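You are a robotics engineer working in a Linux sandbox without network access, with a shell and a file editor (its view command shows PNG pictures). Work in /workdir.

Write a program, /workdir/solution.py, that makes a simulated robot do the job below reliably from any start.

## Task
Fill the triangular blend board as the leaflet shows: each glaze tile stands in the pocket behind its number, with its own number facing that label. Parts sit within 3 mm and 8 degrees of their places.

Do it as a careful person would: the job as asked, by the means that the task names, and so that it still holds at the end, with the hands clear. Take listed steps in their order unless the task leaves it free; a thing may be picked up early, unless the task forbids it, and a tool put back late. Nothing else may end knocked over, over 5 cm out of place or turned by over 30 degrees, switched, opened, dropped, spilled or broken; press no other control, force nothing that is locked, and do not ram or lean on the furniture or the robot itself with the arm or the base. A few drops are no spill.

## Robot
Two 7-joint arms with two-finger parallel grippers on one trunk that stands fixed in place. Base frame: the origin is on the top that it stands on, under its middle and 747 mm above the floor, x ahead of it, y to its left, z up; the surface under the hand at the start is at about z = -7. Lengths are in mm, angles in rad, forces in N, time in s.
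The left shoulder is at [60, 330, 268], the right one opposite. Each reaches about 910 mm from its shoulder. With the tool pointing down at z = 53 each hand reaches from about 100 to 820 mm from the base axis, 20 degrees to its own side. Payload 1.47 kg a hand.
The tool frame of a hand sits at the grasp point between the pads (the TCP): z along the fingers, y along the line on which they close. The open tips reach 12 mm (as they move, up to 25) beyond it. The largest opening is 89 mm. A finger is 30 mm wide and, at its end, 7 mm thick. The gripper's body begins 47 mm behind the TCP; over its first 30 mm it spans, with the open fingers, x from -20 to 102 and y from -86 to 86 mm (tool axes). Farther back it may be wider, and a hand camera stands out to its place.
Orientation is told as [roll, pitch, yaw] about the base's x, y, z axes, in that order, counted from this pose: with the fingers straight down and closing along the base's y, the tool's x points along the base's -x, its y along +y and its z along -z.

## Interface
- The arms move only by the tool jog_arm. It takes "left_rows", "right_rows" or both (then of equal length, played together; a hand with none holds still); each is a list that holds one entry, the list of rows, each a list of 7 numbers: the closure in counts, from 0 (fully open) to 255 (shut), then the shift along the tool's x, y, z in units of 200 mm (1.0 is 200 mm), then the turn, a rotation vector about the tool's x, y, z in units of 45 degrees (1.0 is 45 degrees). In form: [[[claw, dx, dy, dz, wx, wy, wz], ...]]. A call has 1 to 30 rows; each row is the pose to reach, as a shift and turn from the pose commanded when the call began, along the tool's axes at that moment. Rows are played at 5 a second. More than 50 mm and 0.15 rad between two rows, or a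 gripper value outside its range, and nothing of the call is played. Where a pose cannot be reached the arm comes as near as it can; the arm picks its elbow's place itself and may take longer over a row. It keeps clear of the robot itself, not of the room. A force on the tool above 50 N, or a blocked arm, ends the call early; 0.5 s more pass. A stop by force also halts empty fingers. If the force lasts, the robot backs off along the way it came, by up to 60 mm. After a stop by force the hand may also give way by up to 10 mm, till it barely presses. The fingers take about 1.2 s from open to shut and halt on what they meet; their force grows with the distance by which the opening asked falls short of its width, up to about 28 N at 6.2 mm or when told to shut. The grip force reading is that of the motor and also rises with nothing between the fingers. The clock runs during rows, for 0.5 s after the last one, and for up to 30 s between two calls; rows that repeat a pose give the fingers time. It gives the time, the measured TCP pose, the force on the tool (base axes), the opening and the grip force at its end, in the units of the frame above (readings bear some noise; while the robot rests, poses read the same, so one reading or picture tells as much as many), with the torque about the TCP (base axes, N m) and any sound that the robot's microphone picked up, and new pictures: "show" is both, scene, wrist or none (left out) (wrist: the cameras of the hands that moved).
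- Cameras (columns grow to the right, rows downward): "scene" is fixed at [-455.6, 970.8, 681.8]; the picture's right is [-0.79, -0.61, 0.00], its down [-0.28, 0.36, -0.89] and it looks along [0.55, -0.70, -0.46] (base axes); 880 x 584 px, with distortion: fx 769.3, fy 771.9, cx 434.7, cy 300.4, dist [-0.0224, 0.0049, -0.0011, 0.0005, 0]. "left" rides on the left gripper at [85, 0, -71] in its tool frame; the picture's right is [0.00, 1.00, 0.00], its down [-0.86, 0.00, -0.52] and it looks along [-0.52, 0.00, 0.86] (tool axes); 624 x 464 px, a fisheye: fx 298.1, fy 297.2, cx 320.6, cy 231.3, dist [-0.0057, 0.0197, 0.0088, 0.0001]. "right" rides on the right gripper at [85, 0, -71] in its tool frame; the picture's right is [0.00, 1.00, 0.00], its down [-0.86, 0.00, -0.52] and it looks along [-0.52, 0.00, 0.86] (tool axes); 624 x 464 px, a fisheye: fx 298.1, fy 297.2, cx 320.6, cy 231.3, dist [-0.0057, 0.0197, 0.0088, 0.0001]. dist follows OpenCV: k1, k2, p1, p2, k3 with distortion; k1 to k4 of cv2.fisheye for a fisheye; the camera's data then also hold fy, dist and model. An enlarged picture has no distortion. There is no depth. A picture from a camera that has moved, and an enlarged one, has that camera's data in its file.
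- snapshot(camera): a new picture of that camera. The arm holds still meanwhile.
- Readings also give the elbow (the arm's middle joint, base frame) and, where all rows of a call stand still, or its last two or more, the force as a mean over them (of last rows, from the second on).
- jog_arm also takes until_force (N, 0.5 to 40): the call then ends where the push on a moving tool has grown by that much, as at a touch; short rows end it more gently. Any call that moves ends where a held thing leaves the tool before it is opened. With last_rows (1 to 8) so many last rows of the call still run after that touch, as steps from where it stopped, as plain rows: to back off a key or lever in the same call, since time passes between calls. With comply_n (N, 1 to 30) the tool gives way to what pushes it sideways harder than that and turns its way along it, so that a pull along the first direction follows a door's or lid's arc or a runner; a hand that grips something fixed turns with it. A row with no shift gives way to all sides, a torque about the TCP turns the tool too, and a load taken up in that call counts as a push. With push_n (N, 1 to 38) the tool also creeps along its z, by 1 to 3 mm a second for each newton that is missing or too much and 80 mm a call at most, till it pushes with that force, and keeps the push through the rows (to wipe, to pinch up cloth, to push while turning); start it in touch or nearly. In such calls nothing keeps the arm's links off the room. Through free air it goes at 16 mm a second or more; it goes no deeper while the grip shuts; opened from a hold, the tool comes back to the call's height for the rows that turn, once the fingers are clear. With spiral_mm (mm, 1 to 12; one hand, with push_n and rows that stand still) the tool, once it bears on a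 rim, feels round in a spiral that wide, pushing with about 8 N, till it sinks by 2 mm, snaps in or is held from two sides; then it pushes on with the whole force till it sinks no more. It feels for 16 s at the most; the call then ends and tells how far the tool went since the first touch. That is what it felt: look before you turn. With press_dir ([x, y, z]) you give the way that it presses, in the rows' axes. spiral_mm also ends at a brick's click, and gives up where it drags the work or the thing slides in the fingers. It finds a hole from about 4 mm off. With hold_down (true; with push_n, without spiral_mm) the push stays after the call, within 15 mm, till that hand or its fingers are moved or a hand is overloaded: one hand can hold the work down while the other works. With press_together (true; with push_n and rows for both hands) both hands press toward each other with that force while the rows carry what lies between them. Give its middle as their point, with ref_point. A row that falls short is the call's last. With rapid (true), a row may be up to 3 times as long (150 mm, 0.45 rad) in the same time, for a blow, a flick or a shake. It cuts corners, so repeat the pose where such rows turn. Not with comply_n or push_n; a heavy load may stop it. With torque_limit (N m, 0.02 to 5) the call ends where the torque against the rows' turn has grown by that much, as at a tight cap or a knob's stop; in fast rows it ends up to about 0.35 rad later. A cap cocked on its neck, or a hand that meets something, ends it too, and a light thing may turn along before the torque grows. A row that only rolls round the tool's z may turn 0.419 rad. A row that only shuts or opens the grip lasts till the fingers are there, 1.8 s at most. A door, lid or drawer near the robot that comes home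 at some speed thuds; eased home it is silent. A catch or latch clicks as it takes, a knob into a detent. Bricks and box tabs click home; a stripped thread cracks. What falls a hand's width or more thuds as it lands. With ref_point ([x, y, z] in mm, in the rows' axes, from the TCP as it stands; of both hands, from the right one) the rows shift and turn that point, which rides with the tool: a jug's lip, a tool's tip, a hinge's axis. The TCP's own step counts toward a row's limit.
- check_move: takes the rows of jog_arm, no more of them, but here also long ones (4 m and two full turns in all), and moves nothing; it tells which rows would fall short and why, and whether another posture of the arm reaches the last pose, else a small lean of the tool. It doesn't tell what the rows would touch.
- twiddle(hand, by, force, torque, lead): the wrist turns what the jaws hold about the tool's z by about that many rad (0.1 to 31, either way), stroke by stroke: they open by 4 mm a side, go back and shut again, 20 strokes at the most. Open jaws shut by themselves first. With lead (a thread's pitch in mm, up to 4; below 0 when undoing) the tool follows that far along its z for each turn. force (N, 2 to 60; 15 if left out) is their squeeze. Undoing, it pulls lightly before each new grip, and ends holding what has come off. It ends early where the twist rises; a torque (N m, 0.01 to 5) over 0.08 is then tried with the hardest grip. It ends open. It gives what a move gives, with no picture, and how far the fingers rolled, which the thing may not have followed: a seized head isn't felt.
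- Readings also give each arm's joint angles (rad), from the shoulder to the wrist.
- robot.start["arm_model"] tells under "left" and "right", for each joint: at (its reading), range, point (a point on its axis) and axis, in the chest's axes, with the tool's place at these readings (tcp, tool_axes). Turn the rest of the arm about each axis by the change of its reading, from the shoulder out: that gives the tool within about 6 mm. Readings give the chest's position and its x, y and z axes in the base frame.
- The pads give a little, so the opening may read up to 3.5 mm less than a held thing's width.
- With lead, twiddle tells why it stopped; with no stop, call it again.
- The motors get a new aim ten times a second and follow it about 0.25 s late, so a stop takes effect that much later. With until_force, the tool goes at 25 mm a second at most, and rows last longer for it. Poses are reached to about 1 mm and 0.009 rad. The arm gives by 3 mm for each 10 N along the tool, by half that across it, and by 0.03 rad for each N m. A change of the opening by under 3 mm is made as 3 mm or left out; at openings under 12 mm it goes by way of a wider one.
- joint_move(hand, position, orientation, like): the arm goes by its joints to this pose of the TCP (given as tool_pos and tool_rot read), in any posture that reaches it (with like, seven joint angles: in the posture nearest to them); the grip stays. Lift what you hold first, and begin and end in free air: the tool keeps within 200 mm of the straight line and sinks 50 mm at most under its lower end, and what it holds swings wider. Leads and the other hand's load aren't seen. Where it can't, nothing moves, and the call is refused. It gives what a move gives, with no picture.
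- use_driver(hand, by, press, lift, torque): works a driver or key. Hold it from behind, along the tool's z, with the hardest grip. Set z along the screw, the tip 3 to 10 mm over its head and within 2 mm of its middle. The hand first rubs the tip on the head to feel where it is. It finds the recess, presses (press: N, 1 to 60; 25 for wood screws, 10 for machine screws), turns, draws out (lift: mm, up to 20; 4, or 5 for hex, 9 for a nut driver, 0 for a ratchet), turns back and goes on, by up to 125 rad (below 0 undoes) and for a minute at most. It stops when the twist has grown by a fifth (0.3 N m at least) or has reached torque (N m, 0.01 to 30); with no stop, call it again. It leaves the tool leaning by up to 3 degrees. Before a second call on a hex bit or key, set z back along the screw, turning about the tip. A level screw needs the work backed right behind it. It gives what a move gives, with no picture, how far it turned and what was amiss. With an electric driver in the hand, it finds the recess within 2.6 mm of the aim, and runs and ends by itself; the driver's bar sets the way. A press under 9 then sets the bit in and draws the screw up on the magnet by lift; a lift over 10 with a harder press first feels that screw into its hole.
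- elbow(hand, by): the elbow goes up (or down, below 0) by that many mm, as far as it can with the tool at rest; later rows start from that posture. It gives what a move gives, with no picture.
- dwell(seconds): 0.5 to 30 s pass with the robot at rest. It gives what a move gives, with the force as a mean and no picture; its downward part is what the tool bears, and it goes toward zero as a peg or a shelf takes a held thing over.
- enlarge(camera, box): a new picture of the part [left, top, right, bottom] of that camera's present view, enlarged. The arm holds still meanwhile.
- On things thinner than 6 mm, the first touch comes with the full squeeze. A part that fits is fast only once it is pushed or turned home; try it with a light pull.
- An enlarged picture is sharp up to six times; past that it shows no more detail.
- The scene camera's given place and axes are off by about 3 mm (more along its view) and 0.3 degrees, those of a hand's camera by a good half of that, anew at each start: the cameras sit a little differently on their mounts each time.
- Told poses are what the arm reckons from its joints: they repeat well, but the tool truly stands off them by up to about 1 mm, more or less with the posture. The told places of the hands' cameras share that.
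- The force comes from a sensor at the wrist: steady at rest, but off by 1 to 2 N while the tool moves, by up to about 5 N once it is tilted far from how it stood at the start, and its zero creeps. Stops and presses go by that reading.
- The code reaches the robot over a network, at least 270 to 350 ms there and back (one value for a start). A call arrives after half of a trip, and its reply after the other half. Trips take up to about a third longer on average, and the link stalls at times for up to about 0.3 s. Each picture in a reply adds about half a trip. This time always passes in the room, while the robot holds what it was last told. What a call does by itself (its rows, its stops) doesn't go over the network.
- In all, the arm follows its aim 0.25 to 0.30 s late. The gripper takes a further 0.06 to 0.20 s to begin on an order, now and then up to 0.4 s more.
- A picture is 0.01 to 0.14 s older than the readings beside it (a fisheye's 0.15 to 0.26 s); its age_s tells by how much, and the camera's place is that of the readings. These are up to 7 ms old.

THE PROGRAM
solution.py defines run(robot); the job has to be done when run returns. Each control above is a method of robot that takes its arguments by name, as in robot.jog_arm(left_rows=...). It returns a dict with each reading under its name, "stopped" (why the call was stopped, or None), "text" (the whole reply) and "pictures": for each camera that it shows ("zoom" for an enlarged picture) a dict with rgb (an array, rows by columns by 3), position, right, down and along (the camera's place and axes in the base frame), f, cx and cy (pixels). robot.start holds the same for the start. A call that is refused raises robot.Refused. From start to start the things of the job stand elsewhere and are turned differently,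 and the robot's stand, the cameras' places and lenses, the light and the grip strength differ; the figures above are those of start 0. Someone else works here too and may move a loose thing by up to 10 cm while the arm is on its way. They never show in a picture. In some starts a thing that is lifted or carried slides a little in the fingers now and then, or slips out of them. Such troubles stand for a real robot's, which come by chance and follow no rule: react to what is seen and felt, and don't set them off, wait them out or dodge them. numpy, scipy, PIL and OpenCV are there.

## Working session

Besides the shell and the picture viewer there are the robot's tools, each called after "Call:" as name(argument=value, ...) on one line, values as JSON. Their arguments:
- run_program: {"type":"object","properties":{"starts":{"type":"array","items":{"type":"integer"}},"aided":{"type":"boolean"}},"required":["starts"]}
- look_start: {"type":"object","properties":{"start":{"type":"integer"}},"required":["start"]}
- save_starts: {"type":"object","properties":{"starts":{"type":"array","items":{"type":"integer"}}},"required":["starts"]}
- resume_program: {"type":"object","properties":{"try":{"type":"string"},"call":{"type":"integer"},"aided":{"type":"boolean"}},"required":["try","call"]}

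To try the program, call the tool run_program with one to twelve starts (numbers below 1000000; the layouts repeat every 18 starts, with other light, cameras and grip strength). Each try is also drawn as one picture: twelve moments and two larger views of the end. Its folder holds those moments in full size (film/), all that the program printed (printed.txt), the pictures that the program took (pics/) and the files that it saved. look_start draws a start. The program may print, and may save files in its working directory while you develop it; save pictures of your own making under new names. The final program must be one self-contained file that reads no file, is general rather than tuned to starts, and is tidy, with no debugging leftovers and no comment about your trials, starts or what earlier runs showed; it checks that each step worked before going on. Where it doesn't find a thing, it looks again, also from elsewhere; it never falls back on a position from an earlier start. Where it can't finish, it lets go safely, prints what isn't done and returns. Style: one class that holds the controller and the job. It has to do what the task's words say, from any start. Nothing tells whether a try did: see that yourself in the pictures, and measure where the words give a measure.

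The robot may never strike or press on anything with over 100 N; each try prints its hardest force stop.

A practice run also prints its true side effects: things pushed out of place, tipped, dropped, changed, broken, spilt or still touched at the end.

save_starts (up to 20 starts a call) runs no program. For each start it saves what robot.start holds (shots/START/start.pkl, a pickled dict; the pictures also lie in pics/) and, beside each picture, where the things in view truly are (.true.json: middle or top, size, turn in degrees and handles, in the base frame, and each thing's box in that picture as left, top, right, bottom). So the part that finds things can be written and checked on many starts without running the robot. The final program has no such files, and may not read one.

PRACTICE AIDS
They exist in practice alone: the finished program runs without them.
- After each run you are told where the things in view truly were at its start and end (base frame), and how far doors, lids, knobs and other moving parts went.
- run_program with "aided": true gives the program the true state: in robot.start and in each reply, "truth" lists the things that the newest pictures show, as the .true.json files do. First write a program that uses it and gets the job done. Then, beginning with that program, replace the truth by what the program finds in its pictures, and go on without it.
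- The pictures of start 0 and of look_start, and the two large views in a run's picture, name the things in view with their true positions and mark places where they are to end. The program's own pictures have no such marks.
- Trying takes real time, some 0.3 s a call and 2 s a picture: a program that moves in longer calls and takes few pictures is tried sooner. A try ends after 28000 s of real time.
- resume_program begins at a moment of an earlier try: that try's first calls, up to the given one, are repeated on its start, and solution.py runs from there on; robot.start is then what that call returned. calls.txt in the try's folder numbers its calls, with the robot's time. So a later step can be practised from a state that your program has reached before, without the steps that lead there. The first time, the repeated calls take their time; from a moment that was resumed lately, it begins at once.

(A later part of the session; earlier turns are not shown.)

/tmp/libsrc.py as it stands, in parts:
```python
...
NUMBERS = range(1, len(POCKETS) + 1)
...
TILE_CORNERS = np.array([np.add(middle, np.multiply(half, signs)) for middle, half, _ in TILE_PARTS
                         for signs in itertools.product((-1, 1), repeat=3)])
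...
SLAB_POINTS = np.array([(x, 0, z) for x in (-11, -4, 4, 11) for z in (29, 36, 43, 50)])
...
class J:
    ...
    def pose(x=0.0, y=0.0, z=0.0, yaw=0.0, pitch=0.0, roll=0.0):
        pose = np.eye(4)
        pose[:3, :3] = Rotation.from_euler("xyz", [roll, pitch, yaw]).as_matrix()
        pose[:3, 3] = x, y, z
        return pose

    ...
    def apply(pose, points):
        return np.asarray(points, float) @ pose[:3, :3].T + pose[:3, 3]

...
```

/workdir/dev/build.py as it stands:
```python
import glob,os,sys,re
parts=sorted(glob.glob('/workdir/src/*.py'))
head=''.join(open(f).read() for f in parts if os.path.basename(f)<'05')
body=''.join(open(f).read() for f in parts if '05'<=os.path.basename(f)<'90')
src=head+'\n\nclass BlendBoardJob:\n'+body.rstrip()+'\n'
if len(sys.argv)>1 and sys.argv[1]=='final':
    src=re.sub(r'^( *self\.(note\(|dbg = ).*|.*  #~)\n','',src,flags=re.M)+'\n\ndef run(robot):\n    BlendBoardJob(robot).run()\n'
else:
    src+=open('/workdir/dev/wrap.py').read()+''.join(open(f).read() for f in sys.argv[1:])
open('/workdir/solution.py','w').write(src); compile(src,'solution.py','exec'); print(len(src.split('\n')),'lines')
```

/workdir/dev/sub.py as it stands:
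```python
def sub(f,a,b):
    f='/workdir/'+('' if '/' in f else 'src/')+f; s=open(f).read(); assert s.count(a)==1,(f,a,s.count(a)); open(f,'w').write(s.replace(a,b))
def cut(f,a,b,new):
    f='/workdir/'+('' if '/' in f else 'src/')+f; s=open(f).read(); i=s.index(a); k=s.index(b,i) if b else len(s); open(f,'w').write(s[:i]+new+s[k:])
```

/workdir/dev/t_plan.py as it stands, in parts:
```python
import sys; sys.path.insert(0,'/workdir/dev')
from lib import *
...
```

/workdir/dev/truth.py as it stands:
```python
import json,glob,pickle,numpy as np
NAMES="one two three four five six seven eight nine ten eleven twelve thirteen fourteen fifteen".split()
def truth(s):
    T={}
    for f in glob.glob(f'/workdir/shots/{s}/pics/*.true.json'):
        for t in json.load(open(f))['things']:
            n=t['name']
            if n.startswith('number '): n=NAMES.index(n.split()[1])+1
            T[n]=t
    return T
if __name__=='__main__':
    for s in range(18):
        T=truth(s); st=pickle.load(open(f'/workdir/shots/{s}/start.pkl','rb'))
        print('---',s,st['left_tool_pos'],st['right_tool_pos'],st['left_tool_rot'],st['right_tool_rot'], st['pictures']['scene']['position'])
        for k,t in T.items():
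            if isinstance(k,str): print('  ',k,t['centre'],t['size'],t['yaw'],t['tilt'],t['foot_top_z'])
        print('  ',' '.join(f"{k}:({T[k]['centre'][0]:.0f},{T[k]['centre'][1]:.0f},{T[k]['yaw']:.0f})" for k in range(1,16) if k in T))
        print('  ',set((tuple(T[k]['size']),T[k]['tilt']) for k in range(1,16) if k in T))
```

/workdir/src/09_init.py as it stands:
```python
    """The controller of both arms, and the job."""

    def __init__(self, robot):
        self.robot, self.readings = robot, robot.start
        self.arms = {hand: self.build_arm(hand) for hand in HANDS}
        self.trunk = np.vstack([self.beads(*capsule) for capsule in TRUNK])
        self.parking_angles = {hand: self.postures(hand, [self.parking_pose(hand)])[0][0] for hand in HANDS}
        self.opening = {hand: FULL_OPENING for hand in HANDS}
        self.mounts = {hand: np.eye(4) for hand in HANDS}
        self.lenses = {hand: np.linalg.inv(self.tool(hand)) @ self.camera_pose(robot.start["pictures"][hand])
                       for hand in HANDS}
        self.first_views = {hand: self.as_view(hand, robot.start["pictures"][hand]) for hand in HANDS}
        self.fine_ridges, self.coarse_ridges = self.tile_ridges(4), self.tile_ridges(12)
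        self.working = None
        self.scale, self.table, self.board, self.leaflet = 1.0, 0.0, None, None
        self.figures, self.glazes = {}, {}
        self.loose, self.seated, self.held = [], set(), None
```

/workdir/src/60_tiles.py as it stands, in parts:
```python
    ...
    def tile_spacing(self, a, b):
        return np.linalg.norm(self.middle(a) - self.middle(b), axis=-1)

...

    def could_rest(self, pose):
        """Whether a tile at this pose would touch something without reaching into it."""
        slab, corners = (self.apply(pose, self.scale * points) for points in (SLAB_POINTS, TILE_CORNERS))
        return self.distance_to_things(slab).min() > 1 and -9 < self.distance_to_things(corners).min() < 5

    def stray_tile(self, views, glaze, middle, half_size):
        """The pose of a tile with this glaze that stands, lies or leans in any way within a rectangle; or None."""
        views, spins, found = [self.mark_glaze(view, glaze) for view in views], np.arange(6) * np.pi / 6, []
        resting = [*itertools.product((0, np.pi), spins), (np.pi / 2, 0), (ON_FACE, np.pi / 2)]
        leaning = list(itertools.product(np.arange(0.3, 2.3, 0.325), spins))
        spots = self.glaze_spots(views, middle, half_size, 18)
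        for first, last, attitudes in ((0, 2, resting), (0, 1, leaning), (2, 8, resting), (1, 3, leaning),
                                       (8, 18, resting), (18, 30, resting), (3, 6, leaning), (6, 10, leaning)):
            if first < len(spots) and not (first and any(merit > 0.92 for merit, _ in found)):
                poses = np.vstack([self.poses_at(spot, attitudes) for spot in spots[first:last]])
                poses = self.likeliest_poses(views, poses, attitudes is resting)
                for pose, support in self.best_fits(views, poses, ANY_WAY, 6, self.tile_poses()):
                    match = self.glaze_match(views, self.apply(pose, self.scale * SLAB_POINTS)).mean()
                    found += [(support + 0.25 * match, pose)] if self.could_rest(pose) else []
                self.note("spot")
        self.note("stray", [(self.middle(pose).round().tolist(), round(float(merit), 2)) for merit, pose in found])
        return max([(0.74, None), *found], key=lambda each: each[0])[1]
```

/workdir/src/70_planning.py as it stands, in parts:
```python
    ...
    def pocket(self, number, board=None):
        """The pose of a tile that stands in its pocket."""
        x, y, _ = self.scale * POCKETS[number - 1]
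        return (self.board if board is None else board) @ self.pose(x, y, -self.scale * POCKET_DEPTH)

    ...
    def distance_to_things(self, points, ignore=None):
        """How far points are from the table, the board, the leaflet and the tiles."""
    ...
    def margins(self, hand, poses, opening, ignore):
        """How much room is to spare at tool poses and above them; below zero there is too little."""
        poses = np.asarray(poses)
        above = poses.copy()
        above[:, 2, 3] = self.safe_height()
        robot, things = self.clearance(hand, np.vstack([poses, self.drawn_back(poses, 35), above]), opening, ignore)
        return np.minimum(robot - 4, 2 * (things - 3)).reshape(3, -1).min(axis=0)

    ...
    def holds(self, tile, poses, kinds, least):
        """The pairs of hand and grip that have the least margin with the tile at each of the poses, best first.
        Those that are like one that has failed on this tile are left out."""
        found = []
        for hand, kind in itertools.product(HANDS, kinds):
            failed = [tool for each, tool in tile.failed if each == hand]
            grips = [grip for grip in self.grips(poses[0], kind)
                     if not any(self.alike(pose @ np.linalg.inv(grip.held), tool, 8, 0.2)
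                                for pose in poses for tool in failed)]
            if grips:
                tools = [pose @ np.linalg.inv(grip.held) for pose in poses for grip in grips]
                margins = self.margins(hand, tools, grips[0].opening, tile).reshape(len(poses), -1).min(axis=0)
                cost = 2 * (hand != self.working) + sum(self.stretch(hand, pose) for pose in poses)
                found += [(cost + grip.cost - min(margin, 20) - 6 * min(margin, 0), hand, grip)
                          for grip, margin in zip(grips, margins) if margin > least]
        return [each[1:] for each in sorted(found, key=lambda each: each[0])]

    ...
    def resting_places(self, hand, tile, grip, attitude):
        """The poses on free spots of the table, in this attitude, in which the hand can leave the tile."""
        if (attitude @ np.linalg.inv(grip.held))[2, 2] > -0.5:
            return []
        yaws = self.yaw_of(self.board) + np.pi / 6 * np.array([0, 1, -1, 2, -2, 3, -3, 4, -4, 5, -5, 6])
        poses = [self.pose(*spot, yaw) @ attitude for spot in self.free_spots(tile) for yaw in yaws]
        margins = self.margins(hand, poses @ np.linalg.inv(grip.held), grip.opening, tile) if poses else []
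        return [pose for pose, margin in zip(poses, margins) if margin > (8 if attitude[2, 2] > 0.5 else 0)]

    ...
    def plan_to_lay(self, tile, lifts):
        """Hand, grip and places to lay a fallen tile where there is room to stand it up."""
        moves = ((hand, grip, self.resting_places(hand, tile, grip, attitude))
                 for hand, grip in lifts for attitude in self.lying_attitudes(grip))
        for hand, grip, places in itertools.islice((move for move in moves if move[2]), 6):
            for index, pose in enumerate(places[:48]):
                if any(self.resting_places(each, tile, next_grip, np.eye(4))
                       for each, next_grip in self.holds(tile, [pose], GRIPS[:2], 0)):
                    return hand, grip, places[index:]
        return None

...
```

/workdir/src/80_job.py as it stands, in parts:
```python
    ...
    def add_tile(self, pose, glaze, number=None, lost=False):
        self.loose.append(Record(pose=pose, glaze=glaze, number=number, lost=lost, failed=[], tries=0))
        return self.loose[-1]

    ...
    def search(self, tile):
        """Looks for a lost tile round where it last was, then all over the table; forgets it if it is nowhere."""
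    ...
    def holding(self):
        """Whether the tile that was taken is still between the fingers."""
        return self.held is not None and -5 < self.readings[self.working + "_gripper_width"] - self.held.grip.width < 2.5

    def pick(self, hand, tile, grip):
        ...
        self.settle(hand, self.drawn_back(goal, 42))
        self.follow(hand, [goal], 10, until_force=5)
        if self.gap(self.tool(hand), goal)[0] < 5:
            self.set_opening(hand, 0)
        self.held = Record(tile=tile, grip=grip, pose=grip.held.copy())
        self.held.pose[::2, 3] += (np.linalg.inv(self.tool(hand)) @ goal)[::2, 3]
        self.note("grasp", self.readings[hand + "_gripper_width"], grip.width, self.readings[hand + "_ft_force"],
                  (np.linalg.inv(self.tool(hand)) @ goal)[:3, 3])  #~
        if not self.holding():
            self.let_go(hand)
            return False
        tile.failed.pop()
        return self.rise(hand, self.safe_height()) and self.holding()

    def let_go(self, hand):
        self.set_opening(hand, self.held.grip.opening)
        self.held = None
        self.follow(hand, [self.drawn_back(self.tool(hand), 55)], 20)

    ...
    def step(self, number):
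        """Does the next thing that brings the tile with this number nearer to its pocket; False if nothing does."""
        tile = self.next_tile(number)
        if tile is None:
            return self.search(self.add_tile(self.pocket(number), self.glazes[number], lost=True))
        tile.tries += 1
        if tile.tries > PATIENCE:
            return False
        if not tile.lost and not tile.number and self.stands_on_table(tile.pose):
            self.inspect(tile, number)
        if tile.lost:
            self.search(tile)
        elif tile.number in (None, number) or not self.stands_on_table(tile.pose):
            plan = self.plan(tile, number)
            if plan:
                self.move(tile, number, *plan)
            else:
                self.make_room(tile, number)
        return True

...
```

```bash
cd /workdir && cat > /tmp/e.py <<'EOF'
import sys,re; sys.path.insert(0,'/workdir/dev')
from sub import *
sub('70_planning.py','"""How much room is to spare at tool poses and above them; below zero there is too little."""','"""For tool poses and the way up from them: how much room is to spare toward the robot and the things."""')
sub('70_planning.py','np.minimum(robot - 4, 2 * (things - 3)).reshape(3, -1).min(axis=0)','np.c_[robot - 4, 2 * (things - 3)].reshape(3, -1, 2).min(axis=0)')
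sub('70_planning.py','reshape(len(poses), -1).min(axis=0)','reshape(len(poses), -1, 2).min(axis=0)')
sub('70_planning.py','min(margin, 20) - 6 * min(margin, 0), hand, grip)','np.minimum(margin, 20).sum() - 6 * min(*margin, 0), hand, grip)')
sub('70_planning.py','if margin > least]','if all(margin > least)]')
sub('70_planning.py','if margin > (8 if attitude[2, 2] > 0.5 else 0)]','if all(margin > (10, 8 if attitude[2, 2] > 0.5 else 0))]')
sub('70_planning.py','GRIPS[:2], 0)','GRIPS[:2], (14, 0))')
cut('60_tiles.py','    def could_rest','    def stray_tile','''    def could_rest(self, pose):
        """Whether a tile at this pose would touch something without reaching into it, and has not proved a mirage."""
        body, corners = (self.apply(pose, self.scale * points) for points in (SLAB_POINTS, TILE_CORNERS))
        return (self.distance_to_things(np.vstack([body, body - 16 * pose[:3, 2]])).min() > 1
                and -9 < self.distance_to_things(corners).min() < 5
                and all(self.tile_spacing(pose, mirage) > 5 for mirage in self.mirages))

''')
sub('09_init.py','self.loose, self.seated, self.held = [], set(), None','self.loose, self.seated, self.mirages, self.held = [], set(), [], None')
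sub('80_job.py','''        if not self.holding():
            self.let_go(hand)
''','''        if not self.holding():
            if self.readings[hand + "_gripper_width"] < 4:
                self.mirages.append(tile.pose)
            self.let_go(hand)
''')
sub('80_job.py','''            return self.search(self.add_tile(self.pocket(number), self.glazes[number], lost=True))
''','''            missing = len(self.loose) + len(self.seated) < len(NUMBERS)
            return missing and self.search(self.add_tile(self.pocket(number), self.glazes[number], lost=True))
''')
EOF
python3 /tmp/e.py; cd dev;  timeout 570 python3 t_mc.py "range(1000,1400)"; cat t_plan.py | tail -22
```

```text
False 1053 t5 [139. 372.   7.] [ 0.   1.  -0.1] bd 157 ld 336  5s
False 1159 t6 [380. -23.  14.] [-1.  0.  0.] bd 14 ld 138  5s
[((False, 0), 2), ((True, 1), 41), ((True, 2), 221), ((True, 3), 135), ((True, 4), 1)]
def f(s):
    T=truth(s)
    for p in glob.glob(f'/workdir/runs/*_start{s}/v/017.pkl'):
        for k,t in pickle.load(open(p,'rb'))['truth'].items(): T[NAMES.index(k.split()[1])+1 if k.startswith('number') else k]=t
    if 'blend board' not in T: return f'{s}: no board'
    j=J(Record(start=pickle.load(open(f'/workdir/shots/{s}/start.pkl','rb')))); b=T['blend board']; j.scale=k=b['size'][0]/361.8; j.table=b['foot_top_z'][0]
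    j.board=j.pose(*b['centre'][:2],j.table+28.5*k,np.radians(b['yaw']))@j.pose(y=3.5*k)
    j.leaflet=Record(pose=j.board@j.pose(0,136.5*k+30,-28.5*k,roll=-.47),left=-250,right=250)
    tiles={n:j.add_tile(j.pose(*T[n]['centre'][:2],j.table,np.radians(T[n]['yaw'])),None,n) for n in range(1,16) if n in T}; out=f'{s}: '; t0=time.time()
    for n in range(1,16):
        t=tiles.get(n)
        for _ in range(4 if t else 0):
            p=j.plan(t,n)
            if p is None: out+=f'{n}:NONE '; break
            h,g,pl=p; j.working=h; m=j.margins(h,[e@np.linalg.inv(g.held) for e in (t.pose,pl[0] if pl else j.pocket(n))],g.opening,t)
            if pl or abs(g.lean)>.35 or m.min()<8: out+=f"{n}{'R' if pl else ''}:{h[0]}{g.name[0]}{g.lean:+.2f}({m[0]:.0f},{m[1]:.0f}) "
            if not pl: break
            t.pose=pl[0]
        if t: j.forget(t)
        j.seated.add(n)
    return out+f'{time.time()-t0:.0f}s'
for o in Pool(2).map(f,[int(a) for a in sys.argv[1:]] or range(18)): print(o)
```

```bash
cd /workdir/dev && sed -i 's/,g.opening,t)$/,g.opening,t).min(axis=1)/' t_plan.py && python3 t_plan.py | cut -c1-170; cd ..; python3 dev/build.py final; awk 'length>120' solution.py | wc -l; grep -n "note\|dbg\|#~" solution.py
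```

```text
0: 7:l0+0.75(21,32) 14:l0+0.15(6,15) 2s
1: 2:l0+0.75(5,30) 2s
2: 5:l0+0.45(22,5) 12:l0+0.45(26,5) 2s
3: 5:l0+0.60(14,5) 7:l0-0.45(28,8) 10:r0+0.00(7,20) 12R:l2+0.60(1,24) 14:r0-0.45(47,8) 3s
4: 7:l0-0.45(20,27) 2s
5: 7:r0-0.30(5,10) 11R:r1-0.30(17,20) 12R:l0-0.45(24,14) 3s
6: 6R:r2+0.00(15,56) 14R:r0-0.15(44,39) 15:r0-0.45(19,27) 4s
7: 5:l0+0.60(19,5) 2s
8: 2s
9: 5R:l1-0.45(13,42) 9:l0+0.30(6,8) 3s
10: 4:l0-0.30(6,10) 2s
11: 2:r0+0.75(5,28) 5:l0-0.45(19,6) 12:l0-0.45(33,6) 2s
12: 12:l0-0.45(44,7) 2s
13: 7R:r1-0.15(1,47) 10:r0-0.45(39,26) 14R:r0-0.45(39,39) 14:r0+0.60(12,1) 15:r0-0.60(37,22) 4s
14: 5:r0+0.00(8,18) 2s
15: 5R:l1-0.45(44,16) 12R:l1-0.30(47,54) 14:r0-0.60(34,4) 4s
16: 12:l0-0.60(48,6) 2s
17: 4:r0-0.60(20,31) 5R:l1-0.45(24,51) 3s
1540 lines
12
```

```bash
cd /workdir && wc -l src/* solution.py && awk 'length>120 {print FILENAME":"FNR": "length}' src/* && sed -n 1,330p solution.py
```

```text
    16 src/00_head.py
    17 src/01_robot_const.py
    39 src/02_thing_const.py
    18 src/09_init.py
    38 src/10_geometry.py
   112 src/20_arms.py
   165 src/30_motion.py
    82 src/40_camera.py
   177 src/50_tracking.py
   105 src/55_board.py
    65 src/58_reading.py
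   171 src/60_tiles.py
   171 src/70_planning.py
   385 src/80_job.py
  1539 solution.py
  3100 total
src/40_camera.py:26: 121
src/50_tracking.py:74: 121
src/50_tracking.py:108: 122
src/55_board.py:35: 123
src/70_planning.py:30: 121
src/70_planning.py:39: 121
src/70_planning.py:84: 121
src/70_planning.py:96: 121
src/70_planning.py:123: 122
src/80_job.py:65: 123
src/80_job.py:174: 121
src/80_job.py:183: 121
src/80_job.py:285: 129
src/80_job.py:289: 144
src/80_job.py:385: 121
"""Stands the fifteen glaze tiles in the pockets of the triangular blend board.

Lengths are in mm and poses are 4 x 4 matrices. Tile and board frames have x to the right of someone
who reads their numbers, y away from that reader and z up. Their measures are given for scale 1; the
true scale, the heights and all places are measured by the hand cameras.
"""
import itertools
from functools import partial
from types import SimpleNamespace as Record

import cv2
import numpy as np
from scipy import ndimage
from scipy.optimize import least_squares, linear_sum_assignment
from scipy.spatial.transform import Rotation

# The robot. LINKS and TRUNK are capsules (end, end, radius); LINKS are those of the right arm with all
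# joints at zero, counted from its shoulder, and the left arm is its mirror image.
HANDS = {"left": -1, "right": 1}
TOOL_DOWN = np.diag([-1.0, 1.0, -1.0, 1.0])
FULL_OPENING, HIGH_UP, FOOT_GUARD = 89.0, 360.0, 105.0
LINKS = [
    (0, (0, 0, -250), (0, 0, -110), 48),
    (1, (0, 0, -110), (0, 0, 0), 48), (1, (0, 0, 0), (0, 45, 0), 48),
    (2, (0, 85, 0), (0, 80, 85), 46), (2, (0, 80, 85), (0, 0, 125), 46), (2, (0, 0, 125), (0, 0, 200), 46),
    (3, (0, 0, 200), (52, 0, 293), 45),
    (4, (52, -85, 293), (-20, -80, 365), 44), (4, (-20, -80, 365), (-25, 0, 385), 42),
    (4, (-25, 0, 385), (-25, 0, 460), 42),
    (5, (-25, 0, 460), (-25, -55, 550), 30), (5, (-25, -55, 550), (-25, -65, 635), 35),
    (6, (-25, -30, 635), (-25, 0, 635), 40), (6, (-25, 0, 635), (-101, 0, 635), 40),
    (6, (-101, 0, 635), (-101, 0, 735), 40)]
TRUNK = [((0, 0, 0), (0, 0, 15), 58), ((45, 0, 78), (-75, 0, 78), 34), ((0, 0, 90), (-200, 0, 820), 22)]
ROBOT_FEET = [((60, 330, 140), (43, 43, 150)), ((60, -330, 140), (43, 43, 150)), ((-5, 0, 70), (65, 30, 40))]

# The board, counted from the middle of its top face at pocket 5. Rectangles are (left, near, right, far).
POCKETS = np.array([(58 * (i - row / 2), 102 - 51 * row, 0) for row in range(5) for i in range(row + 1)])
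NUMBERS = range(1, len(POCKETS) + 1)
POCKET_RIM = (-16.65, -12.65, 16.65, 12.65)
NUMBER_FIELD = (-4.78, -28.05, 17.0, -14.9)
SWATCH_FIELD = (-17.0, -28.05, -4.78, -14.9)
BOARD_OUTLINE = np.array([(-180, -143.5), (180, -143.5), (180, -135), (25, 136.5), (-25, 136.5), (-180, -135)])
BOARD_HEIGHT, POCKET_DEPTH, LABEL_THICKNESS = 28.5, 6.6, 0.55

# A tile, counted from the middle of its sole: foot, stem and glazed slab as (middle, half size, edge radius).
TILE_PARTS = [((0, 0, 4), (16, 12, 4), 0.4), ((0, 0, 17), (15, 5.5, 9), 0.4), ((0, 0, 40), (15.45, 6.15, 18), 3.0)]
TILE_CORNERS = np.array([np.add(middle, np.multiply(half, signs)) for middle, half, _ in TILE_PARTS
                         for signs in itertools.product((-1, 1), repeat=3)])
TILE_HEIGHT, TILE_NUMBER = 58.0, np.array([0, -6.45, 47])
GLAZE_LINE = (-15, -5.5, 15, 5.5), 22.4
SLAB_POINTS = np.array([(x, 0, z) for x in (-11, -4, 4, 11) for z in (29, 36, 43, 50)])
ON_FACE = 1.69
LEAFLET_LEAN = 0.47

# Ways to take a tile, the usual one first: the axis along which the fingers close, the height on the tile that they
# point at, how far short of that the tool point stays, the width there and the room added to it on the way in.
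GRIPS = [(1, 44, 8, 12.3, 18), (0, 44, 8, 31, 18), (1, 44, 20, 12.3, 11), (0, 44, 20, 31, 11),
         (1, 32, 14, 12.3, 11), (0, 18, 16, 31, 11), (1, 0, 16, 24, 11), (2, 29, 8, 58, 12)]

# How far a fitted tile may be off its first guess, along and about its axes.
STANDING = (10, 10, 0.3, 0.003, 0.003, 0.5)
IN_PLACE = (0.7, 0.7, 0.5, 0.01, 0.01, 0.02)
IN_FINGERS = (0.3, 1.5, 3, 0.002, 0.003, 0.002)
VIEW_SLACK = (1, 1, 1, 0.002, 0.002, 0.002)
ANY_WAY = (10, 10, 10, 0.3, 0.3, 0.3)

# Regions to look at: the middle and half size of the work area, points round a pocket, and six directions.
WHOLE_TABLE = (310, 0), (330, 700)
AROUND_POCKET = np.array([(50, 0, 7), (-50, 0, 7), (0, 40, 7), (0, -80, 7)])
STAR = np.vstack([np.eye(3), -np.eye(3)])

# How many looks and moves are spent on one tile before the others get their turn.
PATIENCE = 14


class BlendBoardJob:
    """The controller of both arms, and the job."""

    def __init__(self, robot):
        self.robot, self.readings = robot, robot.start
        self.arms = {hand: self.build_arm(hand) for hand in HANDS}
        self.trunk = np.vstack([self.beads(*capsule) for capsule in TRUNK])
        self.parking_angles = {hand: self.postures(hand, [self.parking_pose(hand)])[0][0] for hand in HANDS}
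        self.opening = {hand: FULL_OPENING for hand in HANDS}
        self.mounts = {hand: np.eye(4) for hand in HANDS}
        self.lenses = {hand: np.linalg.inv(self.tool(hand)) @ self.camera_pose(robot.start["pictures"][hand])
                       for hand in HANDS}
        self.first_views = {hand: self.as_view(hand, robot.start["pictures"][hand]) for hand in HANDS}
        self.fine_ridges, self.coarse_ridges = self.tile_ridges(4), self.tile_ridges(12)
        self.working = None
        self.scale, self.table, self.board, self.leaflet = 1.0, 0.0, None, None
        self.figures, self.glazes = {}, {}
        self.loose, self.seated, self.mirages, self.held = [], set(), [], None

    # ---------------------------------------------------------------- geometry

    @staticmethod
    def pose(x=0.0, y=0.0, z=0.0, yaw=0.0, pitch=0.0, roll=0.0):
        pose = np.eye(4)
        pose[:3, :3] = Rotation.from_euler("xyz", [roll, pitch, yaw]).as_matrix()
        pose[:3, 3] = x, y, z
        return pose

    @staticmethod
    def apply(pose, points):
        return np.asarray(points, float) @ pose[:3, :3].T + pose[:3, 3]

    @staticmethod
    def yaw_of(pose):
        return np.arctan2(pose[1, 0], pose[0, 0])

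    @staticmethod
    def wrap(angle):
        return (angle + np.pi) % (2 * np.pi) - np.pi

    @staticmethod
    def gap(a, b):
        """The distance and the angle between two poses."""
        return np.linalg.norm(a[:3, 3] - b[:3, 3]), Rotation.from_matrix(a[:3, :3].T @ b[:3, :3]).magnitude()

    def alike(self, a, b, distance, angle):
        return np.less(self.gap(a, b), (distance, angle)).all()

    @staticmethod
    def beads(start, end, radius):
        """A capsule as a string of spheres (x, y, z, radius)."""
        count = int(np.linalg.norm(np.subtract(end, start)) / (0.8 * radius)) + 2
        return np.c_[np.linspace(start, end, count), np.full(count, radius)]

    def raised(self, pose, by):
        return self.pose(z=by) @ pose

    # ---------------------------------------------------------------- arm model

    def build_arm(self, hand):
        """Refers the told arm model to zero joint angles and the base frame."""
        told = self.robot.start["arm_model"][hand]
        chest = np.array(self.robot.start["chest position"])
        axes = np.array(told["axis"])
        arm = Record(points=np.array(told["point"]) + chest, limits=np.array(told["range"]), tool=np.eye(4),
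                     axes=axes / np.linalg.norm(axes, axis=1, keepdims=True), side=HANDS[hand])
        arm.tool[:3, :3] = Rotation.from_matrix(np.transpose(told["tool_axes"])).as_matrix()
        arm.tool[:3, 3] = told["tcp"] + chest
        zero = self.link_frames(arm, -np.array([told["at"]]))[0]
        arm.points = np.array([self.apply(frame, point) for frame, point in zip(zero, arm.points)])
        arm.axes = np.einsum("jab,jb->ja", zero[:7, :3, :3], arm.axes)
        arm.tool, arm.shoulder = zero[7] @ arm.tool, arm.points[0]
        strings = [self.beads(*capsule[1:]) for capsule in LINKS]
        arm.owner = np.concatenate([[capsule[0]] * len(string) for capsule, string in zip(LINKS, strings)])
        arm.spheres = np.vstack(strings) * [1, arm.side, 1, 1] + np.r_[arm.shoulder, 0]
        return arm

    @staticmethod
    def link_frames(arm, angles):
        """How far each link is displaced from the arm's reference posture, for rows of joint angles."""
        frames = np.tile(np.eye(4), (len(angles), 8, 1, 1))
        for j, (point, axis) in enumerate(zip(arm.points, arm.axes)):
            turn = np.tile(np.eye(4), (len(angles), 1, 1))
            turn[:, :3, :3] = Rotation.from_rotvec(angles[:, j, None] * axis).as_matrix()
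            turn[:, :3, 3] = point - turn[:, :3, :3] @ point
            frames[:, j + 1] = frames[:, j] @ turn
        return frames

    def postures(self, hand, poses):
        """Elbow-up joint angles for tool poses, and whether each is reached well within the joint ranges."""
        arm, poses = self.arms[hand], np.asarray(poses)
        wrist = poses[:, :3, 3] - 247 * poses[:, :3, 2] - arm.shoulder
        bearing = np.arctan2(wrist[:, 1], wrist[:, 0])
        heading = np.arctan2(-poses[:, 0, 1], poses[:, 1, 1])
        angles = np.tile([0.0, 0.0, 0.0, 2.0, 0.0, 1.1, 0.0], (len(poses), 1))
        angles[:, 0], angles[:, 6] = arm.side * bearing, arm.side * (bearing - heading) - np.pi
        for _ in range(18):
            frames = self.link_frames(arm, angles)
            tool = frames[:, 7] @ arm.tool
            turn = Rotation.from_matrix(poses[:, :3, :3] @ tool[:, :3, :3].transpose(0, 2, 1)).as_rotvec()
            error = np.c_[(poses[:, :3, 3] - tool[:, :3, 3]) / 300, turn]
            if np.abs(error).max() < 1e-3:
                break
            axes = np.einsum("njab,jb->nja", frames[:, :7, :3, :3], arm.axes)
            points = np.einsum("njab,jb->nja", frames[:, :7, :3, :3], arm.points) + frames[:, :7, :3, 3]
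            jacobian = np.concatenate([np.cross(axes, tool[:, None, :3, 3] - points) / 300, axes], axis=2)
            jacobian[:, 2] = 0
            normal = jacobian @ jacobian.transpose(0, 2, 1) + 0.003 * np.eye(7)
            step = np.linalg.solve(normal, jacobian @ error[:, :, None])[:, :, 0]
            angles += step / np.maximum(1, 2 * np.abs(step).max(axis=1, keepdims=True))
        angles[:, 6] = self.wrap(angles[:, 6])
        inside = ((angles > arm.limits[:, 0] + 0.06) & (angles < arm.limits[:, 1] - 0.06)).all(axis=1)
        return angles, inside & (np.abs(error).max(axis=1) < 5e-3) & (angles[:, 3] > 0.6)

    @staticmethod
    def finger_reach(opening):
        """How far the finger tips stand out beyond the tool point."""
        return 25 - 13 * (opening / FULL_OPENING) ** 2

    def hand_spheres(self, opening):
        """Fingers, knuckles, body and camera as spheres in the tool frame."""
        half, reach = opening / 2, self.finger_reach(opening)
        side = [(x, half + 4, reach - z, 4.5) for x in (-11, 0, 11) for z in (4, 13)]
        side += [(x, half + 6, reach - z, 7) for x in (-8, 8) for z in (24, 36)]
        side += [(0, half + 16, reach - 50, 14), (0, 52 + half / 3, -55, 18), (0, 18, -83, 37), (0, 12, -120, 38)]
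        side = np.array(side)
        return np.vstack([side, side * [1, -1, 1, 1], [(85, 0, -77, 21), (62, 0, -100, 13)]])

    def body(self, hand, angles, opening):
        """The spheres of an arm and its hand for rows of joint angles, and the link that owns each."""
        arm = self.arms[hand]
        grip = self.hand_spheres(opening)
        spheres = np.vstack([arm.spheres, np.c_[self.apply(arm.tool, grip[:, :3]), grip[:, 3]]])
        owner = np.r_[arm.owner, [7] * len(grip)]
        frames = self.link_frames(arm, np.atleast_2d(angles))[:, owner]
        centres = np.einsum("nsab,sb->nsa", frames[..., :3, :3], spheres[:, :3]) + frames[..., :3, 3]
        return centres, spheres[:, 3], owner

    @staticmethod
    def sphere_gap(a, a_radii, b, b_radii):
        square = (a ** 2).sum(-1)[..., None] + (b ** 2).sum(-1)[..., None, :] - 2 * a @ np.swapaxes(b, -1, -2)
        return (np.sqrt(np.maximum(square, 0)) - a_radii[:, None] - b_radii).min(axis=(-1, -2))

    def clearance(self, hand, poses, opening, ignore=None):
        """For tool poses: how far the arm stays from the robot, and how far the hand from the things."""
        angles, reached = self.postures(hand, poses)
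        centres, radii, owner = self.body(hand, angles, opening)
        other = self.other(hand)
        (fixed,), fixed_radii, _ = self.body(other, self.parking_angles[other], FULL_OPENING)
        fixed, fixed_radii = np.vstack([fixed, self.trunk[:, :3]]), np.r_[fixed_radii + 20, self.trunk[:, 3]]
        far, near, moving = owner >= 5, owner <= 2, owner >= 2
        robot = np.min([self.sphere_gap(centres[:, far], radii[far], centres[:, near], radii[near] + 11),
                        self.sphere_gap(centres[:, moving], radii[moving], fixed, fixed_radii),
                        80 * (self.arms[hand].limits[6, 1] - np.abs(angles[:, 6])),
                        *(2 * (np.hypot(*(poses[:, :2, 3] - arm.shoulder[:2]).T) - FOOT_GUARD)
                          for arm in self.arms.values())], axis=0)
        things = (self.distance_to_things(centres[:, far], ignore) - radii[far]).min(axis=1)
        return np.where(reached, robot, -100.0), things

    @staticmethod
    def other(hand):
        return "left" if hand == "right" else "right"

    def parking_pose(self, hand):
        arm = self.arms[hand]
        bearing = -2.2 * arm.side
        x, y = arm.shoulder[:2] + 450 * np.array([np.cos(bearing), np.sin(bearing)])
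        return self.pose(x, y, HIGH_UP, bearing + np.pi) @ TOOL_DOWN

    # ---------------------------------------------------------------- motion

    def tool(self, hand):
        roll, pitch, yaw = self.readings[hand + "_tool_rot"]
        return self.pose(*self.readings[hand + "_tool_pos"], yaw, pitch, roll) @ TOOL_DOWN

    def command(self, control, **arguments):
        """Calls a control that moves an arm and keeps its readings; False if the call is refused or stopped."""
        try:
            self.readings = control(**arguments)
        except self.robot.Refused:
            return False
        return not self.readings["stopped"]

    def rows(self, hand, poses):
        """Tool poses as rows for the hand as it stands."""
        steps = np.linalg.inv(self.tool(hand)) @ np.asarray(poses)
        turns = Rotation.from_matrix(steps[:, :3, :3]).as_rotvec()
        for before, turn in zip(turns, turns[1:]):
            long_way = turn * (1 - 2 * np.pi / max(np.linalg.norm(turn), 1e-9))
            if np.linalg.norm(long_way - before) < np.linalg.norm(turn - before):
                turn[:] = long_way
        claw = np.full(len(steps), round(255 * (1 - self.opening[hand] / FULL_OPENING)))
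        return {hand + "_rows": [np.c_[claw, steps[:, :3, 3] / 200, turns / (np.pi / 4)].tolist()]}

    def line(self, start, goal, step=40.0):
        """Poses on the straight way from start to goal, close enough together to be rows."""
        distance, angle = self.gap(start, goal)
        shares = np.linspace(0, 1, int(max(distance / step, angle / 0.13)) + 2)[1:, None]
        turn = Rotation.from_matrix(start[:3, :3].T @ goal[:3, :3]).as_rotvec()
        poses = np.tile(np.eye(4), (len(shares), 1, 1))
        poses[:, :3, :3] = start[:3, :3] @ Rotation.from_rotvec(shares * turn).as_matrix()
        poses[:, :3, 3] = start[:3, 3] + shares * (goal[:3, 3] - start[:3, 3])
        return list(poses)

    def follow(self, hand, path, step=40.0, **options):
        """Moves the hand through poses; False if the robot stopped it on the way."""
        path = list(path)
        while path:
            poses, last = [], self.tool(hand)
            while path and len(poses) < 30 and self.gap(self.tool(hand), last)[1] < 2.7:
                last = self.line(last, path[0], step)[0]
                poses.append(last)
                if np.allclose(last, path[0], atol=1e-6):
                    path.pop(0)
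            done = self.command(self.robot.jog_arm, **self.rows(hand, poses), **options)
            if not done or self.gap(self.tool(hand), poses[-1])[0] > 15:
                return False
        return True

    def in_reach(self, hand, path):
        """Asks the robot whether the hand can follow the path from where it is."""
        picks = np.unique(np.linspace(0, len(path) - 1, min(len(path), 30)).round().astype(int))
        try:
            return "fall short" not in self.robot.check_move(**self.rows(hand, [path[i] for i in picks]))["text"]
        except self.robot.Refused:
            return False

    def set_opening(self, hand, opening):
        self.opening[hand] = opening
        self.follow(hand, [self.tool(hand)])

    def route(self, hand, start, wrist_angle, goal, height):
        """A path that rises to the height, swings round the shoulder the way the wrist can turn, and sinks."""
        arm = self.arms[hand]
        ends = []
        for pose, joint in ((start, wrist_angle), (goal, self.postures(hand, [goal])[0][0, 6])):
            wrist = (pose[:3, 3] - 247 * pose[:3, 2] - arm.shoulder)[:2]
            heading = np.arctan2(-pose[0, 1], pose[1, 1])
            twist = arm.side * (np.arctan2(wrist[1], wrist[0]) - heading) - np.pi
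            ends.append([*wrist, max(pose[2, 3], height), joint + self.wrap(twist - joint),
                         np.arctan2(pose[2, 0], -pose[2, 2])])
        (a, b), shares = np.array(ends), np.linspace(0, 1, 121)
        radii, bearings = np.hypot([a[0], b[0]], [a[1], b[1]]), np.arctan2([a[1], b[1]], [a[0], b[0]])
        swing = min(1.0, max(abs(b[3] - a[3]), 2 * abs(bearings[1] - bearings[0])) / 1.5)
        across = []
        for share in shares:
            x, y, z, twist, lean = a + share * (b - a)
            middle = swing * min(1.0, 4 * share, 4 - 4 * share)
            radius = max(np.hypot(x, y), radii.min() + middle * max(0.0, 270 - radii.min()))
            bearing = np.arctan2(y, x) if np.ptp(bearings) < 2 else bearings[0] + share * np.diff(bearings)[0]
            lean -= middle * (lean - np.clip(lean, -0.1, 0.3))
            pose = self.pose(0, 0, z, bearing - arm.side * (twist + np.pi), lean) @ TOOL_DOWN
            wrist = arm.shoulder[:2] + radius * np.array([np.cos(bearing), np.sin(bearing)])
            pose[:2, 3] = wrist + 247 * pose[:2, 2]
            across.append(pose)
        path = self.line(start, across[0])
```

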